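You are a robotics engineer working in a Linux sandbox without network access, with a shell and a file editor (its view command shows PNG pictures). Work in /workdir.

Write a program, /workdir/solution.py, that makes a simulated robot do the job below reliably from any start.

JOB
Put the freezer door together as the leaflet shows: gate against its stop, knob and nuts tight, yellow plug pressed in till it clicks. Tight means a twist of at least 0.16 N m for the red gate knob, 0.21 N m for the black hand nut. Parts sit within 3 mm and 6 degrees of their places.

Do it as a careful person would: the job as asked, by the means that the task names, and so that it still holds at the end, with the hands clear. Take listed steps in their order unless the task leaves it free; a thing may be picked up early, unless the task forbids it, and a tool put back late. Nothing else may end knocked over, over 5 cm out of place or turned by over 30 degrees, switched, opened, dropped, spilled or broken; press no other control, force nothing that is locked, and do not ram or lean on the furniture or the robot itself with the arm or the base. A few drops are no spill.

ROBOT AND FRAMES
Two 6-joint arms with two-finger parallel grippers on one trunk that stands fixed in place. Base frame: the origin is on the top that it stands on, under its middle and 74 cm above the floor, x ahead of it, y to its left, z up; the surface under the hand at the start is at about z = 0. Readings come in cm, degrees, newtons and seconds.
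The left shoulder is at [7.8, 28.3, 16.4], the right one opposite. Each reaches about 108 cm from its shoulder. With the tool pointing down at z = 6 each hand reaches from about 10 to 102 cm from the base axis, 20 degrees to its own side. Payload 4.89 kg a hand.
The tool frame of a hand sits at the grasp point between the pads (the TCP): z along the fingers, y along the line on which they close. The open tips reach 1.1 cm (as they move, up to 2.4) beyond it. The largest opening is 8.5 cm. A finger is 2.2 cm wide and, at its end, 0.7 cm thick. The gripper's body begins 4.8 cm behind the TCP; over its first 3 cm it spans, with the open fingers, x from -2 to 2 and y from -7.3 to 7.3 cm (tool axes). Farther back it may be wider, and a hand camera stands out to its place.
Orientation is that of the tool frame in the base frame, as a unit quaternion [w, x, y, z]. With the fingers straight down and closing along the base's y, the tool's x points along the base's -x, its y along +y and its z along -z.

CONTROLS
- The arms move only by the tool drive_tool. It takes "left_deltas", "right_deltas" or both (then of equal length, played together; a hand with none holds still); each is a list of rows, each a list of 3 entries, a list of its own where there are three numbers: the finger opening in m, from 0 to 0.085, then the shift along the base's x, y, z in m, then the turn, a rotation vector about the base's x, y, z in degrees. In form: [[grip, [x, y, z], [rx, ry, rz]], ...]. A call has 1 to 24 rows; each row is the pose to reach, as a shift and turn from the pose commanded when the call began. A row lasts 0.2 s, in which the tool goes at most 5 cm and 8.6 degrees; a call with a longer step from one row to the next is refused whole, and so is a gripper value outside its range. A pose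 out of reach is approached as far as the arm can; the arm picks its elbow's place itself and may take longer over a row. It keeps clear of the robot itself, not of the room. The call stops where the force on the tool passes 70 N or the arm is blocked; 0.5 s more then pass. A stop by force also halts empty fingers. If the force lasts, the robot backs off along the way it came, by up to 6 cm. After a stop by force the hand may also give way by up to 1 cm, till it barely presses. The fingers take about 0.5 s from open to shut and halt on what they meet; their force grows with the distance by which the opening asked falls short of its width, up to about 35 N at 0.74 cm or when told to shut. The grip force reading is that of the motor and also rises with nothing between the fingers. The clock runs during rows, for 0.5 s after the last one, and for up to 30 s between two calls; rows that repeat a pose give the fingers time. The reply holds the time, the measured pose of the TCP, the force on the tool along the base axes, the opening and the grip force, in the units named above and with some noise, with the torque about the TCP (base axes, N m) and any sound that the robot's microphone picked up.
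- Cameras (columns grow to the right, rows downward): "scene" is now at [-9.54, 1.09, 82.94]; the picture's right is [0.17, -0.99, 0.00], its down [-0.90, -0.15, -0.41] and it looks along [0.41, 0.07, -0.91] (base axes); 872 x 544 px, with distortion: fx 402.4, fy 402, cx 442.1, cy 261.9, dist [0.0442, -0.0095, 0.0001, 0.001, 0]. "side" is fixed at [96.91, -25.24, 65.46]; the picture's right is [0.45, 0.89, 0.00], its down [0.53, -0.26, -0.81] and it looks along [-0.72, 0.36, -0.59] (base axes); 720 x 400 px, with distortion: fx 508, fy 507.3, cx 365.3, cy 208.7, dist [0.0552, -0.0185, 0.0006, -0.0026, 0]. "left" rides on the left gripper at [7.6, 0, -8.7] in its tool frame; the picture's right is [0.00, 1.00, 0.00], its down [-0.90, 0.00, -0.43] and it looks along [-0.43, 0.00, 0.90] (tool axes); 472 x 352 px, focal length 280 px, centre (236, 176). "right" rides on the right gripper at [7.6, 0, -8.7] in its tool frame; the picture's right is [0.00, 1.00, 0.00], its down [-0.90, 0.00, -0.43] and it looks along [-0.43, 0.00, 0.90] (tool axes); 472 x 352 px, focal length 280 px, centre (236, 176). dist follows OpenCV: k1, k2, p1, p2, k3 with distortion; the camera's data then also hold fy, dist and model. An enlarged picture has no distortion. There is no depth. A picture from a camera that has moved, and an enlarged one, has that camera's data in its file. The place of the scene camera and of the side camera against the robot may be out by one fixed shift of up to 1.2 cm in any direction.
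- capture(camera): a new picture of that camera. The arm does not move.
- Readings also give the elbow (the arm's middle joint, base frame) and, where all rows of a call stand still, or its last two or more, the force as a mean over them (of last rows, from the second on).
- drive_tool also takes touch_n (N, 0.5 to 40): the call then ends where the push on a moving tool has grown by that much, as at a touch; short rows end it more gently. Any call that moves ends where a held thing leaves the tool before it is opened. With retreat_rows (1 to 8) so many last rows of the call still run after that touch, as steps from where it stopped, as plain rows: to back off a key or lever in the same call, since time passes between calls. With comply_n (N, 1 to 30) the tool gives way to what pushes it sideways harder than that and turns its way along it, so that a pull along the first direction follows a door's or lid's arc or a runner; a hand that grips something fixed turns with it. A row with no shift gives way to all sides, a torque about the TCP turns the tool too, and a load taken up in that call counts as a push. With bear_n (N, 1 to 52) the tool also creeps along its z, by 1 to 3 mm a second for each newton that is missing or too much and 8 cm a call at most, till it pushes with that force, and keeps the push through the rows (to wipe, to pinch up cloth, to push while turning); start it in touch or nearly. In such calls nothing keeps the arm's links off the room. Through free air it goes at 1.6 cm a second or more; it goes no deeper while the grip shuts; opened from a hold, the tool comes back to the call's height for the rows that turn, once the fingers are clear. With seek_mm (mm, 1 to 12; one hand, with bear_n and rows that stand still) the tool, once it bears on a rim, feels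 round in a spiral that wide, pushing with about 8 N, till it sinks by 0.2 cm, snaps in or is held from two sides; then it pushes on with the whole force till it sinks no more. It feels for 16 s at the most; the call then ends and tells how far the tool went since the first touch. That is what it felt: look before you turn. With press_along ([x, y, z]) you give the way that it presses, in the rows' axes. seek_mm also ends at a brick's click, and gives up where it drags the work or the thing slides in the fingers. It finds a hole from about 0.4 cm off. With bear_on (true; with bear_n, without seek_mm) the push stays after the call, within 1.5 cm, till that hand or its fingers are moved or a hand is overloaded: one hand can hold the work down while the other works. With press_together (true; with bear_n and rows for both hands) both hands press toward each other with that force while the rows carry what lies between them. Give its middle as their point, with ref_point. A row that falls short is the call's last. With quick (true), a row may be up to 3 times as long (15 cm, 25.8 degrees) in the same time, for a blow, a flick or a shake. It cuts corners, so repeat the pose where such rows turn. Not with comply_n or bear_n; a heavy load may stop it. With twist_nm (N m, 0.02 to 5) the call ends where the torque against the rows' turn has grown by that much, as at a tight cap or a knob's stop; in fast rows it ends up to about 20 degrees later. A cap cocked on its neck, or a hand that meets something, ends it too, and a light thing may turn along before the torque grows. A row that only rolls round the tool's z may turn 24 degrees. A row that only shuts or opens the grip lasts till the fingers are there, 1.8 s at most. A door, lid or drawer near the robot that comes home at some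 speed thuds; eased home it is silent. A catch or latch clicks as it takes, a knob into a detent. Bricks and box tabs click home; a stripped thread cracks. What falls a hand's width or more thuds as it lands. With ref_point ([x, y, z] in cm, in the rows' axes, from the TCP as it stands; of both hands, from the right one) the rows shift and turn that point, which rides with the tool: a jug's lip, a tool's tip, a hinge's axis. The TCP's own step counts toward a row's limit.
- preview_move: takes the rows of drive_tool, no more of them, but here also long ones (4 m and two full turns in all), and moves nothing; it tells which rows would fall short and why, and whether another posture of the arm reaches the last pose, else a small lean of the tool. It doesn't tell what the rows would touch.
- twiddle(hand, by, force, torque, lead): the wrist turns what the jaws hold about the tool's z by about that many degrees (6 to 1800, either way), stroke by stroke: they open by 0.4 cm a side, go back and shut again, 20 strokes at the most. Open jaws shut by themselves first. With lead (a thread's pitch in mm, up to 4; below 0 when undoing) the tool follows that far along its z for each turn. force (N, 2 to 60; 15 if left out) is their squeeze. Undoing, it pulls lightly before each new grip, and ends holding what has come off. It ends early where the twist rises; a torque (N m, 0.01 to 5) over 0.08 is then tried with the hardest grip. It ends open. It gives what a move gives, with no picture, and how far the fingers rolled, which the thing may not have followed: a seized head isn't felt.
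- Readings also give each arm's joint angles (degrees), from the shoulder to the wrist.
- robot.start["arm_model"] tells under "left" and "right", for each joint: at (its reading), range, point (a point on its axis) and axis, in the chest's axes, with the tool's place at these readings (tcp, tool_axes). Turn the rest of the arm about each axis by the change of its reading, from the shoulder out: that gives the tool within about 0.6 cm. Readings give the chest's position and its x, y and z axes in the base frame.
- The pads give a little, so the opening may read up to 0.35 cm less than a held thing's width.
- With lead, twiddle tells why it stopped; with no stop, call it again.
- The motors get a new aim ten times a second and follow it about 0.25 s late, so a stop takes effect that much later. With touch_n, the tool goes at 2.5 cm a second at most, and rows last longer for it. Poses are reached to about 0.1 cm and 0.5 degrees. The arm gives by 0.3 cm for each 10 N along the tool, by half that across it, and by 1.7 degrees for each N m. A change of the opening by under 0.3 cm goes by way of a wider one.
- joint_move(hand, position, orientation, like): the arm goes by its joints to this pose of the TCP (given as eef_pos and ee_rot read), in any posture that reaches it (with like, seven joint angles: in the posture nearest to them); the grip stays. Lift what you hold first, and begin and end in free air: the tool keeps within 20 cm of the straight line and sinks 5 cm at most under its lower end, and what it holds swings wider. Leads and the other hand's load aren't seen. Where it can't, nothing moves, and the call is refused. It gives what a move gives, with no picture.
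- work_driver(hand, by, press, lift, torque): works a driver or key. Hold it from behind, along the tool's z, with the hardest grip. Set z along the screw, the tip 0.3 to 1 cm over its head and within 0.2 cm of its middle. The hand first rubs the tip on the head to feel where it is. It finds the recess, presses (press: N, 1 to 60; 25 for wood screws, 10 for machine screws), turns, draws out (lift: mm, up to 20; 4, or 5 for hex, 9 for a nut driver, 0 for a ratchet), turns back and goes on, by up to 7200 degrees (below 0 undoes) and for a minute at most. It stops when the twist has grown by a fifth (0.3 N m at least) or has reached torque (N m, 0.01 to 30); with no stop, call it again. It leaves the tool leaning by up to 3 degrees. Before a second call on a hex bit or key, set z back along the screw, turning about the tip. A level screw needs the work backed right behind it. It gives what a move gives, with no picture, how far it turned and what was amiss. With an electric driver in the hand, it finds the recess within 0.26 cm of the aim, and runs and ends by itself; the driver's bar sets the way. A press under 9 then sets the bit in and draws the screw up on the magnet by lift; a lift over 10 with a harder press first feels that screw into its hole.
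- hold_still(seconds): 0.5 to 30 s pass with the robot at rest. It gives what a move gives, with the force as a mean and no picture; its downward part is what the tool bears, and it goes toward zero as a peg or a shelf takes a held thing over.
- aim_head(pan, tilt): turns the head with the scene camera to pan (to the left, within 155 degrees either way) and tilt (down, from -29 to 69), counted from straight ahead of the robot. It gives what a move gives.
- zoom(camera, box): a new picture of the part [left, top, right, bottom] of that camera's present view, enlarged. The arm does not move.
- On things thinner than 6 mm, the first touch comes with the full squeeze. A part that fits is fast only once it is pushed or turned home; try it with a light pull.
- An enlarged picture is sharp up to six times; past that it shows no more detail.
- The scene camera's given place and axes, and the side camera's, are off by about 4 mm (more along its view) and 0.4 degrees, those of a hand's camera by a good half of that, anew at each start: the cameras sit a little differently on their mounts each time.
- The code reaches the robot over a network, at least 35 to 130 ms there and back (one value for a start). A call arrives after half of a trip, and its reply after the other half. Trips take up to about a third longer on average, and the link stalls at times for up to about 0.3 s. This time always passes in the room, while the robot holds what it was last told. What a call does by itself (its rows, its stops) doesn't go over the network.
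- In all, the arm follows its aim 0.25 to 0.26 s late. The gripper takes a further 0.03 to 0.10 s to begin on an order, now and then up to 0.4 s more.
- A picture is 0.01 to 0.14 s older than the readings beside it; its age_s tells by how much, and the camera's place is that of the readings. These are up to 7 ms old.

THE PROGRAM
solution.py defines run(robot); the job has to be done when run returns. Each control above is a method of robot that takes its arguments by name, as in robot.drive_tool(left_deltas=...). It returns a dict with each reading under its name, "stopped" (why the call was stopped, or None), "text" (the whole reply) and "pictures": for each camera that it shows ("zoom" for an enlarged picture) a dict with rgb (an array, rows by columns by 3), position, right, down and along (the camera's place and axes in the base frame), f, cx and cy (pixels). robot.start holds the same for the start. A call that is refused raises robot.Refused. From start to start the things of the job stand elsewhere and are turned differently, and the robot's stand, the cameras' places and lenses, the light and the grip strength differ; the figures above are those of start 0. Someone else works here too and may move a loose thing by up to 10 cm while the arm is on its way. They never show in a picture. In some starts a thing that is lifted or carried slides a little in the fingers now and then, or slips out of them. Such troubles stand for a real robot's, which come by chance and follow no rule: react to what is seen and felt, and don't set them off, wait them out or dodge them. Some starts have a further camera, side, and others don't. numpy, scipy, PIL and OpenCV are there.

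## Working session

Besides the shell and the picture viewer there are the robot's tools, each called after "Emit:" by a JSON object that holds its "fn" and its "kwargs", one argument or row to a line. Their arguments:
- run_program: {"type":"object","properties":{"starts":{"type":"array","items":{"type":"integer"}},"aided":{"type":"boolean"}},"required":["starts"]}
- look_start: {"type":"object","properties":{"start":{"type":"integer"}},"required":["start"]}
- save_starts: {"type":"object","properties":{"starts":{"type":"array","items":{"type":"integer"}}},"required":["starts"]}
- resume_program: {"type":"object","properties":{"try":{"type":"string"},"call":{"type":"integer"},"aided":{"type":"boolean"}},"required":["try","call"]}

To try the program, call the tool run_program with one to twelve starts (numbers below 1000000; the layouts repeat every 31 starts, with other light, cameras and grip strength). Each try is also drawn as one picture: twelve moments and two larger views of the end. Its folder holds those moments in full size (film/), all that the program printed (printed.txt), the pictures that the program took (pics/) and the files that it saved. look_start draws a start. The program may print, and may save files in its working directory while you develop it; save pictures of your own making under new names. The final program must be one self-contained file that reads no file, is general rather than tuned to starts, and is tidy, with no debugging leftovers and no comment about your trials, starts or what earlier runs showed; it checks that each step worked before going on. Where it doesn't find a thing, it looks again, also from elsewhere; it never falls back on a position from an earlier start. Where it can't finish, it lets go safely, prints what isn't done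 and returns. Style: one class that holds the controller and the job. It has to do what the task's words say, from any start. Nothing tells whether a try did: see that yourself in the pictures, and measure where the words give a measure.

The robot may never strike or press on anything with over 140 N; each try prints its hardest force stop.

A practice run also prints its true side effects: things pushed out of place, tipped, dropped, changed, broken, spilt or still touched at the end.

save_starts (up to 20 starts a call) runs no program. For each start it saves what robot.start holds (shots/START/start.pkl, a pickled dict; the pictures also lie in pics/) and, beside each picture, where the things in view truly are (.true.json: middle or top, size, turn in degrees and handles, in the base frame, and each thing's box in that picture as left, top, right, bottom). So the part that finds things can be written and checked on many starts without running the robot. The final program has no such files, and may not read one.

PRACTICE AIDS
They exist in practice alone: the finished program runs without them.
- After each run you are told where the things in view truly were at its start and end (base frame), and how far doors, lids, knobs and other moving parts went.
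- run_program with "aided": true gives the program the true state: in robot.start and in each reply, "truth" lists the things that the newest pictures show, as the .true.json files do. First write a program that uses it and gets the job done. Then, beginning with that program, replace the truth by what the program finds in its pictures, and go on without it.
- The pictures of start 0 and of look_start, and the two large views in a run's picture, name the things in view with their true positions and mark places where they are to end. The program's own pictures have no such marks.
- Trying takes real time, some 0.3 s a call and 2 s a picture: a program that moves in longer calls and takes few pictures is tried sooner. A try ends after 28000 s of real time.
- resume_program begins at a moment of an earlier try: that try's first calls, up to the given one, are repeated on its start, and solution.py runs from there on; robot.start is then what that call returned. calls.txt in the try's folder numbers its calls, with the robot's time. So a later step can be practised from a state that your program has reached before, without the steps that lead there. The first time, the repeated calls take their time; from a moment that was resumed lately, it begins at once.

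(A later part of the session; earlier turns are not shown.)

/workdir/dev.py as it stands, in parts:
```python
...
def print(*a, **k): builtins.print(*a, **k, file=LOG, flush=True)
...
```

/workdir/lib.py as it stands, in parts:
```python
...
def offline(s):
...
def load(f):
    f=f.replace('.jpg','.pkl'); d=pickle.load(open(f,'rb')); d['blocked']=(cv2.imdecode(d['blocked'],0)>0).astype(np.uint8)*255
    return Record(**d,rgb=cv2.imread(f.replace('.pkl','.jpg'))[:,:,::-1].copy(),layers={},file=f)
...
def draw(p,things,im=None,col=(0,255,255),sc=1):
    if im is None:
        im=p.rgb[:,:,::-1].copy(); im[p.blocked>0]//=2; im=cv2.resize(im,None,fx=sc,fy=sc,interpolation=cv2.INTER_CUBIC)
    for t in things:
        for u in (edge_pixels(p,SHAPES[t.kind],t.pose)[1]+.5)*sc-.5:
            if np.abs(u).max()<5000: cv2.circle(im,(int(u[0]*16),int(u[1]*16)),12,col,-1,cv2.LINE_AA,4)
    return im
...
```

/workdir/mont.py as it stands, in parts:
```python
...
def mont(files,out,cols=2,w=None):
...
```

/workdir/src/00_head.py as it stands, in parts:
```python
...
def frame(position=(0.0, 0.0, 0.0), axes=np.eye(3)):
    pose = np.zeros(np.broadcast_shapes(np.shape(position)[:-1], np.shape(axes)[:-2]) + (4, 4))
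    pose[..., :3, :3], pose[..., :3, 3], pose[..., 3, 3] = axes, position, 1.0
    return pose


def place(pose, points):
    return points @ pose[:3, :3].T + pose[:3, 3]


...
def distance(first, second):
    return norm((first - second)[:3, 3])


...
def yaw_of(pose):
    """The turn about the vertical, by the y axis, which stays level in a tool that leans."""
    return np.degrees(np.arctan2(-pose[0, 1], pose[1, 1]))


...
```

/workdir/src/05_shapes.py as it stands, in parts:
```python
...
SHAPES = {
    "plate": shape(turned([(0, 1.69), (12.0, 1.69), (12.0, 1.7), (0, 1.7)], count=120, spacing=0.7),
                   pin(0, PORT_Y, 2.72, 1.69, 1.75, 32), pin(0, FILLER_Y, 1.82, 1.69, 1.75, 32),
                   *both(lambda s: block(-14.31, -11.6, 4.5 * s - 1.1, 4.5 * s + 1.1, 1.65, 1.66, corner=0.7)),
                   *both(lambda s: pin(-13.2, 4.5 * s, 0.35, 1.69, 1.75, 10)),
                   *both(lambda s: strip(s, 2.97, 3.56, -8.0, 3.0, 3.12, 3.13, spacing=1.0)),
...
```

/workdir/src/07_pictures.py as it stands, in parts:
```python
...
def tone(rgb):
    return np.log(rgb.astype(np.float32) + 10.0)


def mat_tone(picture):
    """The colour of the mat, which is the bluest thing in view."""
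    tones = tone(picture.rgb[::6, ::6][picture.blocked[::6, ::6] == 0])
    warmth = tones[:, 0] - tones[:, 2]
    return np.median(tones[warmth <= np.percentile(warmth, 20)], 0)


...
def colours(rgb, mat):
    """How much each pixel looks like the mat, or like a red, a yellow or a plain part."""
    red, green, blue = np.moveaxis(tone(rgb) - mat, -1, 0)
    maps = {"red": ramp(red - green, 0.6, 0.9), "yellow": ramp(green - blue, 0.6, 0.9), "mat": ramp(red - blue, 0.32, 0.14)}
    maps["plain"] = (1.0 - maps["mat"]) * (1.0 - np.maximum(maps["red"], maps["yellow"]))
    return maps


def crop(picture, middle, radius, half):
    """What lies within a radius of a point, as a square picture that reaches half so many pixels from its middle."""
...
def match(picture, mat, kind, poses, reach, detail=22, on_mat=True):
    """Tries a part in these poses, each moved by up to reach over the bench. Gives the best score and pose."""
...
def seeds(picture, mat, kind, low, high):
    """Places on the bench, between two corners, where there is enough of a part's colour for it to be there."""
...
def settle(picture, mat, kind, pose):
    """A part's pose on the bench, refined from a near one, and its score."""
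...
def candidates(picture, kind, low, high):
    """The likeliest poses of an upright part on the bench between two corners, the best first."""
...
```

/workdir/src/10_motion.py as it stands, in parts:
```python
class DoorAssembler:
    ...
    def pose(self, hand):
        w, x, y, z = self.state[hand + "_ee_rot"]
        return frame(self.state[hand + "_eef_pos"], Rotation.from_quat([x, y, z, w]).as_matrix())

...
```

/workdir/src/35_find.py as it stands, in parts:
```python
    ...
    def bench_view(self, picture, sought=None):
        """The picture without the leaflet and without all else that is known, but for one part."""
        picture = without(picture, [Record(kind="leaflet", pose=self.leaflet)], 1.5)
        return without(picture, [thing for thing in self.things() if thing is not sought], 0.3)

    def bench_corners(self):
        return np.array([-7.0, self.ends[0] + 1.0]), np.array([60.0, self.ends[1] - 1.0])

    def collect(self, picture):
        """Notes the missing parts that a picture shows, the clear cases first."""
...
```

Emit:
{"fn": "run_program", "kwargs": {
  "starts": [0,3,6,7,8,10,18,20],
  "aided": true
}}

```text
start 0: the program ran to its end; ended at 307 s after 237 calls; force stops 0; side effects: none; picture: runs/028_start0/film.png
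truly, at the start (base frame, cm): round steel door plate middle [32.1, 15.8, 4.0], turned -87.0 degrees; red port seal middle [7.3, 22.4, 0.8], turned -99.0 degrees; white slide gate middle [23.0, 38.2, 1.8], turned 171.0 degrees; pressure bar middle [12.8, -28.2, 0.6], turned -139.0 degrees; gate spring middle [15.5, -2.8, 1.0], turned -152.0 degrees; gate spring middle [15.4, 4.8, 1.0], turned 130.0 degrees; steel chute middle [38.2, 42.6, 2.5], turned 39.0 degrees; steel filler neck middle [40.5, -4.5, 2.4], turned 56.0 degrees; black hand nut middle [29.4, -8.4, 0.9], turned -106.0 degrees; black hand nut middle [34.8, -21.7, 0.9], turned 70.0 degrees; red gate knob middle [35.5, 34.7, 1.5], turned -7.0 degrees; yellow filler plug middle [44.4, -17.2, 1.4], turned -42.0 degrees; door leaflet middle [64.5, 14.0, 13.3], turned -90.0 degrees; glove carton middle [68.0, 61.0, 6.0], turned -95.0 degrees
truly, at the end (base frame, cm): round steel door plate middle [32.1, 15.8, 4.0], turned -87.0 degrees; red port seal middle [23.7, 12.7, 3.9], turned -97.0 degrees; white slide gate middle [23.0, 38.2, 1.8], turned 171.0 degrees; pressure bar middle [44.9, 9.4, 0.6], turned -106.0 degrees; gate spring middle [40.2, 14.8, 0.7], turned -170.0 degrees; gate spring middle [15.4, 4.8, 1.0], turned 130.0 degrees; steel chute middle [38.2, 42.6, 2.5], turned 39.0 degrees; steel filler neck middle [40.5, -4.5, 2.4], turned 56.0 degrees; black hand nut middle [29.4, -8.4, 0.9], turned -106.0 degrees; black hand nut middle [25.8, 22.9, 2.6], turned -149.0 degrees; red gate knob middle [49.6, 27.3, 1.5], turned -88.0 degrees; yellow filler plug middle [32.9, 5.7, 3.1], turned -8.0 degrees; door leaflet middle [64.5, 14.0, 13.3], turned -90.0 degrees

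start 3: the program ran to its end; ended at 320 s after 255 calls; force stops 0; side effects: none; picture: runs/028_start3/film.png
truly, at the start (base frame, cm): round steel door plate middle [29.6, -6.1, 4.0], turned -95.0 degrees; red port seal middle [26.2, 34.3, 0.8], turned 86.0 degrees; white slide gate middle [9.7, 26.7, 1.8], turned 152.0 degrees; pressure bar middle [16.3, -35.4, 0.6], turned -102.0 degrees; gate spring middle [42.0, -25.8, 1.0], turned -110.0 degrees; gate spring middle [12.6, 0.8, 1.0], turned -107.0 degrees; steel chute middle [37.2, 24.5, 2.5], turned 7.0 degrees; steel filler neck middle [1.5, -27.6, 2.4], turned -53.0 degrees; black hand nut middle [23.2, -43.6, 0.9], turned 121.0 degrees; black hand nut middle [29.6, -42.2, 0.9], turned 95.0 degrees; red gate knob middle [31.5, 18.8, 1.5], turned -51.0 degrees; yellow filler plug middle [38.5, -36.2, 1.4], turned -82.0 degrees; door leaflet middle [57.7, -15.0, 13.3], turned -93.0 degrees
truly, at the end (base frame, cm): round steel door plate middle [29.6, -6.1, 4.0], turned -95.0 degrees; red port seal middle [33.0, -8.9, 3.8], turned 112.0 degrees; white slide gate middle [9.7, 26.7, 1.8], turned 152.0 degrees; pressure bar middle [24.8, -6.7, 3.8], turned -95.0 degrees; gate spring middle [20.8, -12.7, 2.7], turned -104.0 degrees; gate spring middle [12.6, 0.8, 1.0], turned -107.0 degrees; steel chute middle [15.5, -5.8, 1.8], turned -100.0 degrees; steel filler neck middle [1.5, -27.6, 2.4], turned -53.0 degrees; black hand nut middle [38.0, -10.3, 2.6], turned 117.0 degrees; black hand nut middle [29.6, -42.2, 0.9], turned 95.0 degrees; red gate knob middle [28.3, -7.0, 3.2], turned -86.0 degrees; yellow filler plug middle [35.7, -6.6, 3.1], turned -56.0 degrees; door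 leaflet middle [57.7, -15.0, 13.3], turned -93.0 degrees

start 6: the program crashed; ended at 113 s after 77 calls; force stops 0; side effects: none; picture: runs/028_start6/film.png
truly, at the start (base frame, cm): round steel door plate middle [34.3, -4.0, 4.0], turned -86.0 degrees; red port seal middle [46.4, 20.6, 0.8], turned 86.0 degrees; white slide gate middle [19.4, 18.6, 1.8], turned 10.0 degrees; pressure bar middle [1.8, -13.3, 0.6], turned 118.0 degrees; gate spring middle [46.1, -24.8, 1.0], turned -126.0 degrees; gate spring middle [12.4, -9.8, 1.0], turned 77.0 degrees; steel chute middle [21.2, 36.7, 2.5], turned -10.0 degrees; steel filler neck middle [36.1, -37.4, 2.4], turned 171.0 degrees; black hand nut middle [24.6, -42.1, 0.9], turned 64.0 degrees; black hand nut middle [34.1, -29.4, 0.9], turned 150.0 degrees; red gate knob middle [30.9, 17.1, 1.5], turned 49.0 degrees; yellow filler plug middle [40.3, -22.5, 1.4], turned -10.0 degrees; door leaflet middle [63.8, -3.4, 13.3], turned -85.0 degrees; glove carton middle [68.0, 46.0, 6.0], turned -95.0 degrees
truly, at the end (base frame, cm): round steel door plate middle [34.3, -4.0, 4.0], turned -86.0 degrees; red port seal middle [30.3, -5.6, 2.3], turned 7.0 degrees; white slide gate middle [19.4, 18.6, 1.8], turned 10.0 degrees; pressure bar middle [1.8, -13.3, 0.6], turned 118.0 degrees; gate spring middle [46.1, -24.8, 1.0], turned -126.0 degrees; gate spring middle [12.4, -9.8, 1.0], turned 77.0 degrees; steel chute middle [21.2, 36.7, 2.5], turned -10.0 degrees; steel filler neck middle [36.1, -37.4, 2.4], turned 171.0 degrees; black hand nut middle [24.6, -42.1, 0.9], turned 64.0 degrees; black hand nut middle [34.1, -29.4, 0.9], turned 150.0 degrees; red gate knob middle [30.9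, 17.1, 1.5], turned 49.0 degrees; yellow filler plug middle [40.3, -22.5, 1.4], turned -10.0 degrees; door leaflet middle [63.8, -3.4, 13.3], turned -85.0 degrees
.1f' % way.hold.width); return super().pick(way, part)
                                                                                                                                                                    ~~~~~~~~~~~~^^^^^^^^^^^
  File "solution.py", line 1185, in pick
    self.move(hand, raised(tool, top - way.hold.tip + 1.0), hold=1)
    ~~~~~~~~~^^^^^^^^^^^^^^^^^^^^^^^^^^^^^^^^^^^^^^^^^^^^^^^^^^^^^^
  File "solution.py", line 742, in move
    self.balk(hand, pose, f"the {hand} arm falls short")
    ~~~~~~~~~^^^^^^^^^^^^^^^^^^^^^^^^^^^^^^^^^^^^^^^^^^^
  File "solution.py", line 1455, in balk
    print('   BALK', reason, pose[:3, 3], 'at', self.pose(hand)[:3, 3], self.force(hand), re.sub(r'(left_|right_|chest|head pan|time_s).*\n?', '', self.state['text'])[:200]); super().balk(hand, pose, reason)
                                                                                                                                                                               ~~~~~~~~~~~~^^^^^^^^^^^^^^^^^^^^
  File "solution.py", line 748, in balk
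    raise RuntimeError(reason)
RuntimeError: the right arm falls short

During handling of the above exception, another exception occurred:

Traceback (most recent call last):
  File "solution.py", line 1482, in run
    d.trace('TROUBLE',st.name,e); d.recover(); d.saving=False
                                  ~~~~~~~~~^^
  File "solution.py", line 1357, in recover
    self.move(hand, self.above(self.pose(hand)), stride=1.5)
    ~~~~~~~~~^^^^^^^^^^^^^^^^^^^^^^^^^^^^^^^^^^^^^^^^^^^^^^^
  File "solution.py", line 742, in move
    self.balk(hand, pose, f"the {hand} arm falls short")
    ~~~~~~~~~^^^^^^^^^^^^^^^^^^^^^^^^^^^^^^^^^^^^^^^^^^^
  File "solution.py", line 1455, in balk
    print('   BALK', reason, pose[:3, 3], 'at', self.pose(hand)[:3, 3], self.force(hand), re.sub(r'(left_|right_|chest|head pan|time_s).*\n?', '', self.state['text'])[:200]); super().balk(hand, pose, reason)
                                                                                                                                                                               ~~~~~~~~~~~~^^^^^^^^^^^^^^^^^^^^
  File "solution.py", line 748, in balk
    raise RuntimeError(reason)
RuntimeError: the right arm falls short

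start 7: the program ran to its end; ended at 292 s after 217 calls; force stops 0; side effects: none; picture: runs/028_start7/film.png
truly, at the start (base frame, cm): round steel door plate middle [30.6, 4.5, 4.0], turned -89.0 degrees; red port seal middle [3.3, 10.2, 0.8], turned 48.0 degrees; white slide gate middle [33.8, 46.3, 1.8], turned 37.0 degrees; pressure bar middle [27.9, -23.6, 0.6], turned 92.0 degrees; gate spring middle [9.5, -5.8, 1.0], turned -71.0 degrees; gate spring middle [45.7, -1.0, 1.0], turned -132.0 degrees; steel chute middle [3.8, 27.9, 2.5], turned 134.0 degrees; steel filler neck middle [44.3, -18.2, 2.4], turned -66.0 degrees; black hand nut middle [19.1, -30.7, 0.9], turned 37.0 degrees; black hand nut middle [38.5, -28.5, 0.9], turned -55.0 degrees; red gate knob middle [31.9, 25.7, 1.5], turned -141.0 degrees; yellow filler plug middle [36.1, -18.1, 1.4], turned -75.0 degrees; door leaflet middle [61.8, 3.0, 13.3], turned -99.0 degrees; glove carton middle [68.0, 51.0, 6.0], turned -95.0 degrees
truly, at the end (base frame, cm): round steel door plate middle [30.6, 4.5, 4.0], turned -89.0 degrees; red port seal middle [41.5, 3.4, 2.5], turned 17.0 degrees; white slide gate middle [33.8, 46.3, 1.8], turned 37.0 degrees; pressure bar middle [32.4, -0.2, 3.8], turned 90.0 degrees; gate spring middle [18.0, -11.8, 1.0], turned -60.0 degrees; gate spring middle [45.7, -1.0, 1.0], turned -132.0 degrees; steel chute middle [3.8, 27.9, 2.5], turned 134.0 degrees; steel filler neck middle [44.3, -18.2, 2.4], turned -66.0 degrees; black hand nut middle [19.1, -30.6, 0.9], turned 12.0 degrees; black hand nut middle [38.5, -28.5, 0.9], turned -55.0 degrees; red gate knob middle [26.0, 3.6, 1.5], turned 104.0 degrees; yellow filler plug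 middle [12.4, -7.1, 1.4], turned -61.0 degrees

start 8: the program ran to its end; ended at 285 s after 216 calls; force stops 0; side effects: none; picture: runs/028_start8/film.png
truly, at the start (base frame, cm): round steel door plate middle [29.2, 1.4, 4.0], turned -91.0 degrees; red port seal middle [49.2, 21.9, 0.8], turned -92.0 degrees; white slide gate middle [24.0, 26.0, 1.8], turned 67.0 degrees; pressure bar middle [14.0, -28.5, 0.6], turned 110.0 degrees; gate spring middle [29.8, -17.8, 1.0], turned 107.0 degrees; gate spring middle [21.7, -21.3, 1.0], turned 2.0 degrees; steel chute middle [44.6, 1.7, 2.5], turned -81.0 degrees; steel filler neck middle [44.8, -17.6, 2.4], turned -84.0 degrees; black hand nut middle [32.6, -25.6, 0.9], turned -31.0 degrees; black hand nut middle [43.1, -35.4, 0.9], turned -72.0 degrees; red gate knob middle [35.2, 20.7, 1.5], turned -33.0 degrees; yellow filler plug middle [34.1, -34.1, 1.4], turned -134.0 degrees; door leaflet middle [61.9, -9.4, 13.3], turned -83.0 degrees
truly, at the end (base frame, cm): round steel door plate middle [29.2, 1.4, 4.0], turned -91.0 degrees; red port seal middle [49.2, 21.9, 0.8], turned -92.0 degrees; white slide gate middle [31.4, 31.0, 1.8], turned 55.0 degrees; pressure bar middle [14.0, -28.5, 0.6], turned 110.0 degrees; gate spring middle [29.9, -17.9, 1.0], turned 105.0 degrees; gate spring middle [30.0, -7.5, 2.4], turned -12.0 degrees; steel chute middle [27.1, 1.4, 5.7], turned -90.0 degrees; steel filler neck middle [37.9, -0.1, 3.5], turned -77.0 degrees; black hand nut middle [51.1, -11.4, 1.5], turned 11.0 degrees; black hand nut middle [43.1, -35.4, 0.9], turned -72.0 degrees; red gate knob middle [24.7, 0.8, 1.6], turned 79.0 degrees; yellow filler plug middle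 [32.8, 0.1, 3.9], turned -107.0 degrees; door leaflet middle [61.9, -9.4, 13.3], turned -83.0 degrees

start 10: the program ran to its end; ended at 202 s after 146 calls; force stops 0; side effects: door neck is still touched; picture: runs/028_start10/film.png
truly, at the start (base frame, cm): round steel door plate middle [37.4, 4.9, 4.0], turned 83.0 degrees; red port seal middle [13.1, 11.3, 0.8], turned 144.0 degrees; white slide gate middle [39.5, 31.9, 1.8], turned -176.0 degrees; pressure bar middle [7.7, -16.4, 0.6], turned 95.0 degrees; gate spring middle [37.8, -29.6, 1.0], turned 42.0 degrees; gate spring middle [34.6, -26.1, 1.0], turned -178.0 degrees; steel chute middle [16.9, 30.3, 2.5], turned 51.0 degrees; steel filler neck middle [14.4, -2.1, 2.4], turned -127.0 degrees; black hand nut middle [24.0, -19.6, 0.9], turned 75.0 degrees; black hand nut middle [36.5, -40.2, 0.9], turned 84.0 degrees; red gate knob middle [28.7, 28.7, 1.5], turned -158.0 degrees; yellow filler plug middle [47.0, -20.5, 1.4], turned 123.0 degrees; door leaflet middle [65.1, 1.5, 13.3], turned -88.0 degrees
truly, at the end (base frame, cm): round steel door plate middle [37.4, 4.9, 4.0], turned 83.0 degrees; red port seal middle [13.1, 11.3, 0.8], turned 144.0 degrees; white slide gate middle [41.0, 5.7, 4.7], turned 83.0 degrees; pressure bar middle [7.7, -16.4, 0.6], turned 95.0 degrees; gate spring middle [37.8, -29.6, 1.0], turned 42.0 degrees; gate spring middle [41.1, -2.9, 2.7], turned -128.0 degrees; steel chute middle [16.9, 30.3, 2.5], turned 51.0 degrees; steel filler neck middle [14.0, -2.3, 13.8], turned -127.0 degrees; black hand nut middle [24.0, -19.6, 0.9], turned 75.0 degrees; black hand nut middle [41.9, 4.7, 1.1], turned -5.0 degrees; red gate knob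 middle [28.7, 28.7, 1.5], turned -158.0 degrees; yellow filler plug middle [50.6, -28.3, 1.4], turned 122.0 degrees; door leaflet middle [65.1, 1.5, 13.3], turned -88.0 degrees

start 18: the program ran to its end; ended at 271 s after 205 calls; force stops 0; side effects: none; picture: runs/028_start18/film.png
truly, at the start (base frame, cm): round steel door plate middle [25.0, -3.6, 4.0], turned -90.0 degrees; red port seal middle [14.0, 17.8, 0.8], turned -145.0 degrees; white slide gate middle [4.8, 28.6, 1.8], turned 67.0 degrees; pressure bar middle [4.1, -29.8, 0.6], turned 32.0 degrees; gate spring middle [35.0, -22.4, 1.0], turned -88.0 degrees; gate spring middle [40.1, -10.9, 1.0], turned -141.0 degrees; steel chute middle [32.3, 33.1, 2.5], turned -81.0 degrees; steel filler neck middle [4.8, -11.1, 2.4], turned 146.0 degrees; black hand nut middle [19.6, -25.8, 0.9], turned -79.0 degrees; black hand nut middle [24.6, -22.6, 0.9], turned 90.0 degrees; red gate knob middle [23.0, 14.0, 1.5], turned -95.0 degrees; yellow filler plug middle [30.3, -20.9, 1.4], turned 88.0 degrees; door leaflet middle [55.5, -7.8, 13.3], turned -99.0 degrees; glove carton middle [63.0, 46.0, 6.0], turned -95.0 degrees
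truly, at the end (base frame, cm): round steel door plate middle [25.0, -3.6, 4.0], turned -90.0 degrees; red port seal middle [37.3, -6.4, 2.2], turned -110.0 degrees; white slide gate middle [18.1, 30.1, 1.8], turned 90.0 degrees; pressure bar middle [4.1, -29.8, 0.6], turned 32.0 degrees; gate spring middle [35.0, -22.4, 1.0], turned -88.0 degrees; gate spring middle [40.1, -10.9, 1.0], turned -141.0 degrees; steel chute middle [32.3, 33.1, 2.5], turned -81.0 degrees; steel filler neck middle [4.7, -11.4, 2.4], turned 153.0 degrees; black hand nut middle [19.6, -25.8, 0.9], turned -79.0 degrees; black hand nut middle [22.6, -9.9, 2.9], turned 128.0 degrees; red gate knob middle [24.9, -4.6, 3.2], turned -131.0 degrees; yellow filler plug middle [31.8, -9.2, 3.1], turned 94.0 degrees; door leaflet middle [55.5, -7.8, 13.3], turned -99.0 degrees

start 20: the program ran to its end; ended at 70 s after 52 calls; force stops 0; side effects: door spring is still touched; picture: runs/028_start20/film.png
truly, at the start (base frame, cm): round steel door plate middle [29.3, 0.1, 4.0], turned -92.0 degrees; red port seal middle [28.2, 24.1, 0.8], turned 18.0 degrees; white slide gate middle [8.7, 28.7, 1.8], turned 51.0 degrees; pressure bar middle [27.7, -21.3, 0.6], turned 35.0 degrees; gate spring middle [49.6, -1.4, 1.0], turned -139.0 degrees; gate spring middle [11.6, -7.4, 1.0], turned -23.0 degrees; steel chute middle [43.9, 19.1, 2.5], turned 15.0 degrees; steel filler neck middle [47.2, 5.2, 2.4], turned -177.0 degrees; black hand nut middle [24.6, -29.9, 0.9], turned -57.0 degrees; black hand nut middle [41.4, -32.6, 0.9], turned -100.0 degrees; red gate knob middle [38.2, 30.7, 1.5], turned -40.0 degrees; yellow filler plug middle [41.3, -24.8, 1.4], turned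 -110.0 degrees; door leaflet middle [62.8, -6.5, 13.3], turned -91.0 degrees
truly, at the end (base frame, cm): round steel door plate middle [29.3, 0.1, 4.0], turned -92.0 degrees; red port seal middle [28.2, 24.1, 0.8], turned 18.0 degrees; white slide gate middle [8.7, 28.7, 1.8], turned 51.0 degrees; pressure bar middle [27.7, -21.3, 0.6], turned 35.0 degrees; gate spring middle [49.6, -1.4, 1.0], turned -139.0 degrees; gate spring middle [11.5, -7.5, 13.4], turned -21.0 degrees; steel chute middle [43.9, 19.1, 2.5], turned 15.0 degrees; steel filler neck middle [47.2, 5.2, 2.4], turned -177.0 degrees; black hand nut middle [24.6, -29.9, 0.9], turned -57.0 degrees; black hand nut middle [41.4, -32.6, 0.9], turned -100.0 degrees; red gate knob middle [38.2, 30.7, 1.5], turned -40.0 degrees; yellow filler plug middle [41.3, -24.8, 1.4], turned -110.0 degrees
```

```bash
cd /workdir && for s in 0 3 6 7 8 10 18 20; do echo == $s; cut -c1-330 runs/028_start$s/log.txt | sed 's/yaw[-0-9.]* F.*\] w/w/; s/array//g; s/  */ /g' ; done; cat mont.py
```

```text
== 0
survey ends [-52. 80.] shift [ 0.18 -0.53] [] [] []
 46 PICK spring left lean0 w1.4
 56 drive l t83 [43.08, 12.52, 15.03] w 8.52 0.1 heard: thud
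spring 5 [(([ 2.7, 10.8, 2.7]), 0), (([ 9. , -17.2, 1. ]), 0)]
 72 PICK knob left lean0 w2.9
 82 drive l t114 [37.57, 26.07, 14.94] w 8.5 0.1 heard: thud
knob 9 [(([-11.8, 18. , 1.5]), 90)]
 101 PICK bar left lean0 w2.2
 119 PICK bar left lean0 w2.2
bar 13 [(([ 5.8, 12.5, 0.6]), 0)]
 147 PICK seal right lean0 w0.9
seal 17 [(([ 1.5, -8.6, 3.9]), 1)]
 178 PICK nut left lean0 w3.1
nut 21 [(([22.8, -3.9, 0.9]), 0), (([-8.6, -5.9, 2.6]), 180)]
 204 PICK chute left lean0 w0.3
 BALK the left arm falls short [38.69 42.04 8.37] at [38.68 41.84 8.14] [ 0.2 0.8 -0.2] left joints allow a turn about the tool's z of: [190.0, -160.0]

 207 TROUBLE chute the left arm falls short
 214 PICK plug left lean0 w1.8
plug 25 [(([8.9, 0.3, 3.1]), 0)]
== 3
survey ends [-71. 61.] shift [ 0.18 -0.8 ] [('neck', 0.24), ('chute', 0.43)] [] []
 45 PICK nut left lean0 w3.1
 55 drive l t79 [38.06, -10.36, 15.09] w 8.52 0.1 heard: thud
nut 5 [(([2.3, 8.8, 2.6]), 0), (([34.8, 3.3, 0.9]), 0)]
 72 PICK plug right lean0 w1.8
 84 drive r t116 [35.33, -6.91, 15.01] w 8.48 0.0 heard: thud
plug 9 [(([-1. , 5.8, 3.1]), 0)]
 101 PICK spring right lean0 w1.4
spring 13 [(([ 6.2, -8.2, 2.7]), 180), (([ -6.5, -17.5, 1. ]), 0)]
 127 PICK chute left lean0 w0.3
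chute 17 [(([ -0.2, -14.1, 1.8]), 111)]
 158 PICK seal right lean0 w0.9
seal 21 [(([1.2, 3.6, 3.8]), 4)]
 185 PICK knob left lean0 w2.9
 197 drive l t258 [29.21, -7.29, 15.1] w 8.52 0.0 heard: thud
knob 25 [(([-0.1, -1.2, 3.2]), 0)]
 214 PICK bar left lean0 w2.2
 232 PICK bar left lean0 w2.2
bar 29 [(([-0.1, -4.7, 3.8]), 0)]
== 6
survey ends [-66. 67.] shift [-0.91 -0.91] [] [] []
 42 PICK seal left lean0 w0.9
 54 drive l t83 [32.65, -5.57, 14.92] w 8.48 0.1 heard: thud
seal 5 [(([ 0.2, -4.1, 2.3]), 23)]
 71 PICK spring right lean0 w1.4
 BALK the right arm falls short [ 46.15 -24.73 5.33] at [ 46.6 -24.86 5.48] [ 0.8 -0.1 -0.3] right joints allow a turn about the tool's z of: [170.0, -180.0]

 74 TROUBLE first spring the right arm falls short
 BALK the right arm falls short [ 46.6 -24.86 15. ] at [ 46.34 -24.62 14.72] [ 0. 1.3 -0.4] right joints allow a turn about the tool's z of: [170.0, -180.0]

== 7
survey ends [-61. 69.] shift [ 0.5 -0.09] [('chute', 0.36)] [] []
 42 PICK seal left lean0 w0.9
 54 drive l t82 [42.59, 3.53, 15.12] w 8.53 0.1 heard: thud
seal 5 [(([-0.1, 10.9, 2.5]), 0)]
 70 PICK knob left lean0 w2.9
 80 drive l t113 [23.66, 1.45, 14.82] w 8.54 0.1 heard: thud
knob 9 [(([-0.4, -4.5, 1.5]), 158)]
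 98 PICK spring right lean20 w1.4
 118 PICK spring left lean0 w1.4
 127 drive l t175 [18.03, -11.95, 15.02] w 0.0 21.1 stopped in row 1: the held thing left the tool
 127 TROUBLE first spring the left arm was stopped on its way
 128 dropped spring at [ 17.99 -11.95 12.23] plate [30.56 3.26] [([18.0, -11.8, 1.0], 0, [1.5, 1.4, 2.0]), ([45.7, -1.0, 1.0], 0, [1.5, 1.4, 2.0])]
 137 PICK plug right lean0 w1.8
plug 13 [(([ 10.3, -18.2, 1.4]), 0)]
 165 PICK nut left lean0 w3.1
 172 drive l t235 [19.07, -30.7, 15.07] w 0.0 21.3 stopped in row 5: the held thing left the tool
 172 TROUBLE first nut the nut did not come up
 173 dropped nut at [ 19.07 -30.58 12.28] plate [30.56 3.26] [([19.1, -30.6, 0.9], 0, [3.2, 3.2, 1.8]), ([38.5, -28.5, 0.9], 0, [3.2, 3.2, 1.8])]
 181 PICK bar right lean0 w2.2
bar 17 [(([3.5, 1.8, 3.8]), 0)]
 210 PICK chute right lean0 w4.8
 PREVIEW right hand would fall short: row 1 (row 1: the arm would meet the robot's body; short by 1.1 cm and 0.0 degrees; no clear posture reaches the last pose from here; it does with the tool turned by [11.0, 10.0, 0.0] degrees about the base axes)
 BALK the right hand can't get down to the chute [ 3.95 28.09 3.99] at [ 3.98 28.17 15.04] [-0.2 -0.3 0.6] right joints allow a turn about the tool's z of: [10.0, -100.0]

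 212 TROUBLE chute the right hand can't get down to the chute
== 8
survey ends [-68. 65.] shift [-0.27 0.39] [] [] []
 43 PICK gate right lean0 w3.2
 48 TROUBLE gate the fingers did not close on the gate
 54 PICK nut right lean0 w3.1
nut 5 [(([11.2, 22.2, 1.5]), 90), (([35.3, 14.7, 0.9]), 0)]
 80 PICK knob left lean0 w2.9
 92 drive l t128 [24.65, 3.05, 14.75] w 8.51 0.2 heard: thud
knob 9 [(([-0.5, -4.5, 1.6]), 125)]
 108 PICK spring left lean0 w1.4
spring 13 [(([18.1, 1.1, 1. ]), 0), (([7.7, 1. , 2.4]), 90)]
 135 PICK neck right lean0 w4.3
neck 17 [(([0.2, 8.8, 3.5]), 69)]
 165 PICK chute left lean0 w0.3
chute 21 [(([-1.1, -2.1, 5.7]), 0)]
 191 PICK plug right lean0 w1.8
plug 25 [(([0.1, 3.6, 3.9]), 24)]
== 10
survey ends [-62. 70.] shift [-0.34 -0.04] [] [] []
 43 PICK nut right lean0 w3.1
nut 5 [(([-27.1, 10.3, 0.9]), 0), (([-0.9, -4.6, 1.1]), 24)]
 70 PICK plug right lean0 w1.8
 75 TROUBLE plug the fingers did not close on the plug
 83 PICK spring right lean0 w1.4
 93 drive r t132 [41.14, -2.82, 14.97] w 8.52 0.0 heard: thud
spring 9 [(([-35.4, -4.5, 1. ]), 0), (([-8.5, -4.7, 2.7]), 0)]
 109 PICK gate left lean0 w3.2
gate 13 [(([-0. , -3.5, 4.7]), 3)]
 137 PICK neck right lean0 w4.3
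 BALK the right arm falls short [14.39 -2.11 15. ] at [14.12 -2.24 15.05] [-0.5 0.1 -1.9] right joints allow a turn about the tool's z of: [140.0, -200.0]

 144 TROUBLE neck the right arm falls short
== 18
survey ends [-66. 64.] shift [0.66 0.13] [('gate', 0.39), ('bar', 0.35), ('chute', 0.35)] [] [('chute', ([ -5.11, -41.23]))]
 44 PICK neck left lean20 w4.3
 51 drive l t81 [4.9, -11.34, 15.07] w 0.0 29.7 stopped in row 5: the held thing left the tool
 51 TROUBLE neck the neck did not come up
 52 dropped neck at [ 4.75 -11.07 11.11] plate [24.98 -4.77] [([4.7, -11.4, 2.4], 0, [4.3, 4.3, 4.8])]
 59 PICK knob left lean0 w2.9
 69 drive l t102 [24.88, -4.67, 15.03] w 8.52 0.1 heard: thud
knob 5 [(([-0.2, -0.1, 3.2]), 0)]
 88 PICK bar left lean0 w2.2
 PREVIEW left hand would fall short: row 1 (row 1: the arm would meet the robot's body; short by 2.2 cm and 0.0 degrees; no clear posture reaches the last pose from here; it does with the tool turned by [-13.0, -8.0, 0.0] degrees about the base axes)
 BALK the left hand can't get down to the bar [ 7.11 -27.93 2.61] at [ 7.04 -27.92 15.06] [1.1 0.5 1.3] left joints allow a turn about the tool's z of: [20.0, -110.0]

 90 TROUBLE bar the left hand can't get down to the bar
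 99 PICK gate right lean20 w2.2
 117 PICK gate right lean0 w3.2
 PREVIEW right hand would fall short: row 1 (row 1: the arm would meet the robot's body; short by 1.9 cm and 0.0 degrees; no clear posture reaches the last pose from here; it does with the tool turned by [-11.0, 11.0, 0.0] degrees about the base axes)
 BALK the right hand can't get down to the gate [14.86 30.03 3.14] at [14.92 30.04 15.02] [ 0.5 -0.2 -0.3] right joints allow a turn about the tool's z of: [100.0, -240.0]

 119 TROUBLE gate the right hand can't get down to the gate
 126 PICK nut left lean0 w3.1
nut 9 [(([21. , -5.3, 0.9]), 0), (([ 5.1, -2.4, 2.9]), 38)]
 152 PICK plug right lean0 w1.8
 164 drive r t223 [31.73, -9.23, 14.96] w 8.51 0.1 heard: thud
plug 13 [(([4.4, 6.8, 3.1]), 0)]
 180 PICK seal right lean0 w0.9
seal 17 [(([ 1.6, 12.3, 2.2]), 37)]
== 20
survey ends [-67. 66.] shift [-0.97 -0.38] [] [] []
 42 PICK spring right lean0 w1.4
 BALK the right arm falls short [11.56 -7.38 15. ] at [11.41 -7.66 15.14] [ 0.7 0.3 -0.3] right joints allow a turn about the tool's z of: [200.0, -140.0]

 49 TROUBLE first spring the right arm falls short
import sys,cv2,numpy as np
def mont(files,out,cols=2,w=None):
    ims=[cv2.imread(f) if isinstance(f,str) else f for f in files]
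    if w: ims=[cv2.resize(i,(w,int(i.shape[0]*w/i.shape[1])),interpolation=cv2.INTER_AREA if w<i.shape[1] else cv2.INTER_CUBIC) for i in ims]
    H=max(i.shape[0] for i in ims);W=max(i.shape[1] for i in ims)
    rows=(len(ims)+cols-1)//cols
    o=np.zeros((rows*H,cols*W,3),np.uint8)
    for k,i in enumerate(ims):
        o[k//cols*H:k//cols*H+i.shape[0],k%cols*W:k%cols*W+i.shape[1]]=i
    cv2.imwrite(out,o)
if __name__=='__main__':
    mont(sys.argv[4:],sys.argv[1],int(sys.argv[2]),int(sys.argv[3]))
```

```bash
cd /workdir && cat > t_c18.py <<'E'
from lib import *
p=load(sorted(glob.glob('runs/028_start18/p*scene*.pkl'))[0]); j=offline(18); T=j.loose; j.loose=[]; j.ends=np.array([-66.,64]); p.pose=frame([.66,.13,0])@p.pose; j.collect(p)
for q in j.loose: print(q.kind,q.pose[:2,3],'%.0f %.2f'%(yaw_of(q.pose),q.score),min([distance(q.pose,t.pose) for t in T if t.kind==q.kind],default=-1))
im=draw(p,j.loose); cv2.imwrite('pics/a.png',cv2.resize(im[200:1500,200:2500],None,fx=.55,fy=.55,interpolation=cv2.INTER_AREA))
E
./py t_c18.py
```

```text
seal [14.18 17.86] -1 0.83 0.18806156437313384
plug [ 30.13 -20.92] -0 0.73 0.1744695883260495
knob [23.17 14.04] -1 0.67 0.16906155264265438
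nut [ 24.51 -22.62] 29 0.82 0.08824215368395467
nut [ 19.51 -25.74] 98 0.77 0.10453771733695848
neck [  4.79 -11.02] -2 0.69 0.07748131969358399
spring [ 39.94 -10.95] 0 0.60 0.1668721452648476
spring [ 34.79 -22.39] -1 0.57 0.21353498428995665
gate [ 5.08 28.76] 66 0.39 0.3234762579520394
bar [  4.   -29.67] 32 0.34 0.16684652921863982
chute [-12.25 -59.06] 114 0.29 102.35825735328348
```

View /workdir/pics/a.png

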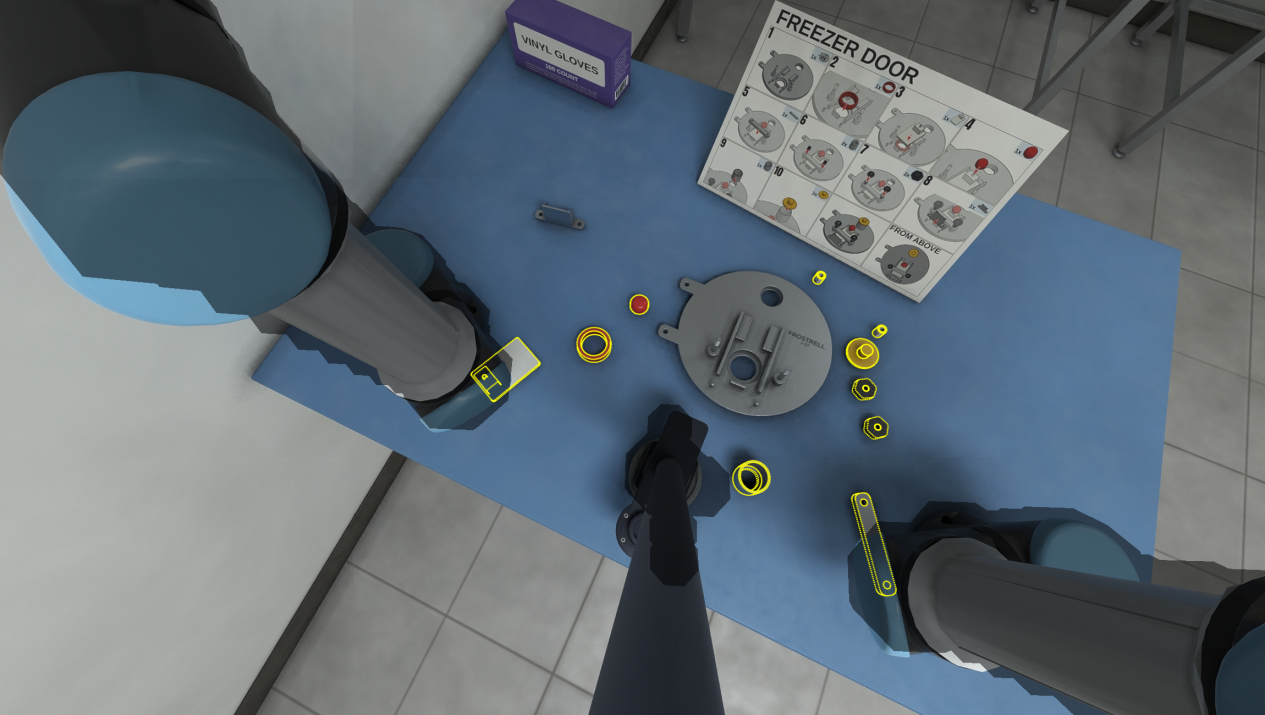

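```bash
cd /workdir && cat >> t_c18.py <<'E'
c=[t for t in T if t.kind=='chute'][0]; j.loose=[q for q in j.loose if q.kind!='chute']; v=j.bench_view(p); mat=mat_tone(v)
print('mat',np.exp(mat)-10,'true',settle(v,mat,'chute',c.pose).score)
S=seeds(v,mat,'chute',*j.bench_corners()); print(len(S),np.sort(norm(S[:,:2]-c.pose[:2,3],axis=1))[:3])
for q in candidates(v,'chute',*j.bench_corners()): print(q.pose[:2,3],yaw_of(q.pose),q.score)
w=crop(v,place(c.pose,SHAPES['chute'].middle),9,150); sh=colours(w.rgb,mat)
print(match(v,mat,'chute',[c.pose],1,14).score)
from mont import mont
g=lambda a:np.repeat((a*255).clip(0,255).astype(np.uint8)[...,None],3,2)
t=tone(w.rgb)-mat
mont([w.rgb[:,:,::-1].copy(),g(sh['plain']),g((t[...,0]-t[...,2])*2+.3),g(t.mean(2)+.6)],'pics/a.png',4)
E
./py t_c18.py | tail -7
```

```text
mat [ 73. 100. 131.] true 0.47826868295669556
27 [ 1.37  3.88 27.08]
[-12.25 -59.06] 114.11570652720843 0.28505149483680725
[ -5.1  -41.21] -85.0315624648645 0.27944305539131165
[63.47 41.44] 84.43104292199816 0.25859448313713074
[-5.17  2.22] 164.45935112240093 0.16450642049312592
0.27302464842796326
```

View /workdir/pics/a.png

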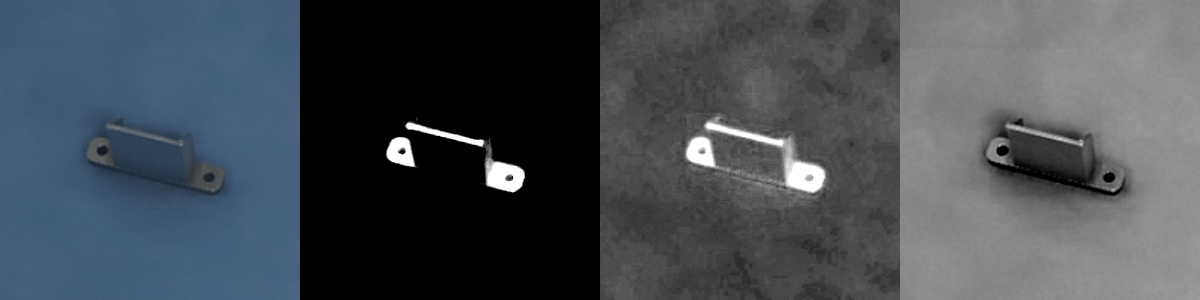

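```bash
cd /workdir && cat t_scene.py t_hand.py | head -60; ./py mont.py pics/a.png 3 520 runs/028_start8/p02[2-5]*.jpg runs/028_start3/p027*.jpg runs/028_start18/p015*.jpg; python3 -c "
import cv2,glob;print(cv2.imread(glob.glob('/workdir/runs/028_start8/p022*.jpg')[0]).shape)"
```

```text
from lib import *
F=pickle.load(open('scenes.pkl','rb'))
for s in map(int,sys.argv[1:]):
    p=load(F[s]); t0=time.time(); L=offline(s).leaflet; T=[true_pose(t) for t in p.truth]; e=bench_ends(p)
    p=without(p,[Record(kind='leaflet',pose=L)],1.5); o=[]
    for kind in ('plate','seal','plug','knob','nut','neck','gate','bar','chute','spring'):
        t1=time.time(); R=candidates(p,kind,(-7,e[0]+1),(60,e[1]-1)); got=[]
        for k,P in T:
            if k==kind:
                near=[c for c in R if norm((c.pose-P)[:2,3])<2.5 and abs(perr(k,c.pose,P)[1])<(31 if k=='nut' else 10)]; got+=near
                o.append(f'{kind[:4]} {near[0].score:.2f}' if near else f'{kind} MISSED')
        o[-1]+='/%.2f'%max([c.score for c in R if not any(c is g for g in got)]+[0])
        if got: p=without(p,got,.3)
    print(s,*o,'%.0fs'%(time.time()-t0),flush=True)
from lib import *
import mont
rng=np.random.default_rng(0); ims=[]; E={}
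for d in sys.argv[1:]:
    M={}; out=[]
    for h in HANDS:
        P=[load(f) for f in sorted(glob.glob(f'{d}/p*_{h}_plate.pkl'))]; t0=time.time()
        T=[true_pose(t)[1] for t in P[0].truth if 'plate' in t['name']][0]
        g=frame([*rng.uniform(-1.5,1.5,2),0])@T@frame(axes=about_z(rng.uniform(-3,3)))
        g=match(P[1],mat_tone(P[1]),'plate',turned_about(g,'plate',np.arange(-6,7,2)),3.0,50)
        r=fit(P,'plate',g.pose,LEVEL,(.9,.5,.25,.12,.07),[.4,.4,.4,.5,.5,.5]); M[h]=r.mount
        e=perr('plate',r.pose,T); print(d[5:],h[0],len(P),'%.2f'%g.score,e[0],'%.2f'%e[1],'mount',r.mount[:3,3],rotvec(r.mount[:3,:3]),'seen %.2f agree %.2f %.1fs'%(r.seen,r.agree,time.time()-t0))
    for f in sorted(glob.glob(f'{d}/p*.pkl')):
        p=load(f); k=p.tag
        if k in('plate','parked','start'): continue
        p.pose=p.pose@M[p.cam]; T=min([true_pose(t)[1] for t in p.truth if t['name'].endswith(k)],key=lambda T:norm(project(p,T[:3,3])-[236,176]))
        c=candidates(p,k,T[:2,3]-9,T[:2,3]+9); c=[x for x in c if norm((x.pose-T)[:2,3])<3] 
        if not c: out.append(k+' MISSED'); ims.append(draw(p,[])); continue
        r=fit([p],k,c[0].pose,LEVEL,(.15,.07)); e=perr(k,r.pose,T); E.setdefault(k,[]).append([*(p.tools[p.cam][:2,:2].T@e[0]),e[1],c[0].score,r.agree])
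        if norm(e[0])>.12 or abs(e[1])>(4 if k=='nut' else 1.5) or c[0].score<.4: out.append(f'{k} {e[0]} {e[1]:.1f} s{c[0].score:.2f}'); ims.append(draw(p,[r]))
    if out: print('   ',*out)
for k,v in E.items(): v=np.array(v); print(k,len(v),'mean',v.mean(0),'sd',v.std(0)[:3],'min',v.min(0)[3:])
if ims: mont.mont(ims[:12],'/tmp/m.png',4)
(352, 472, 3)
```

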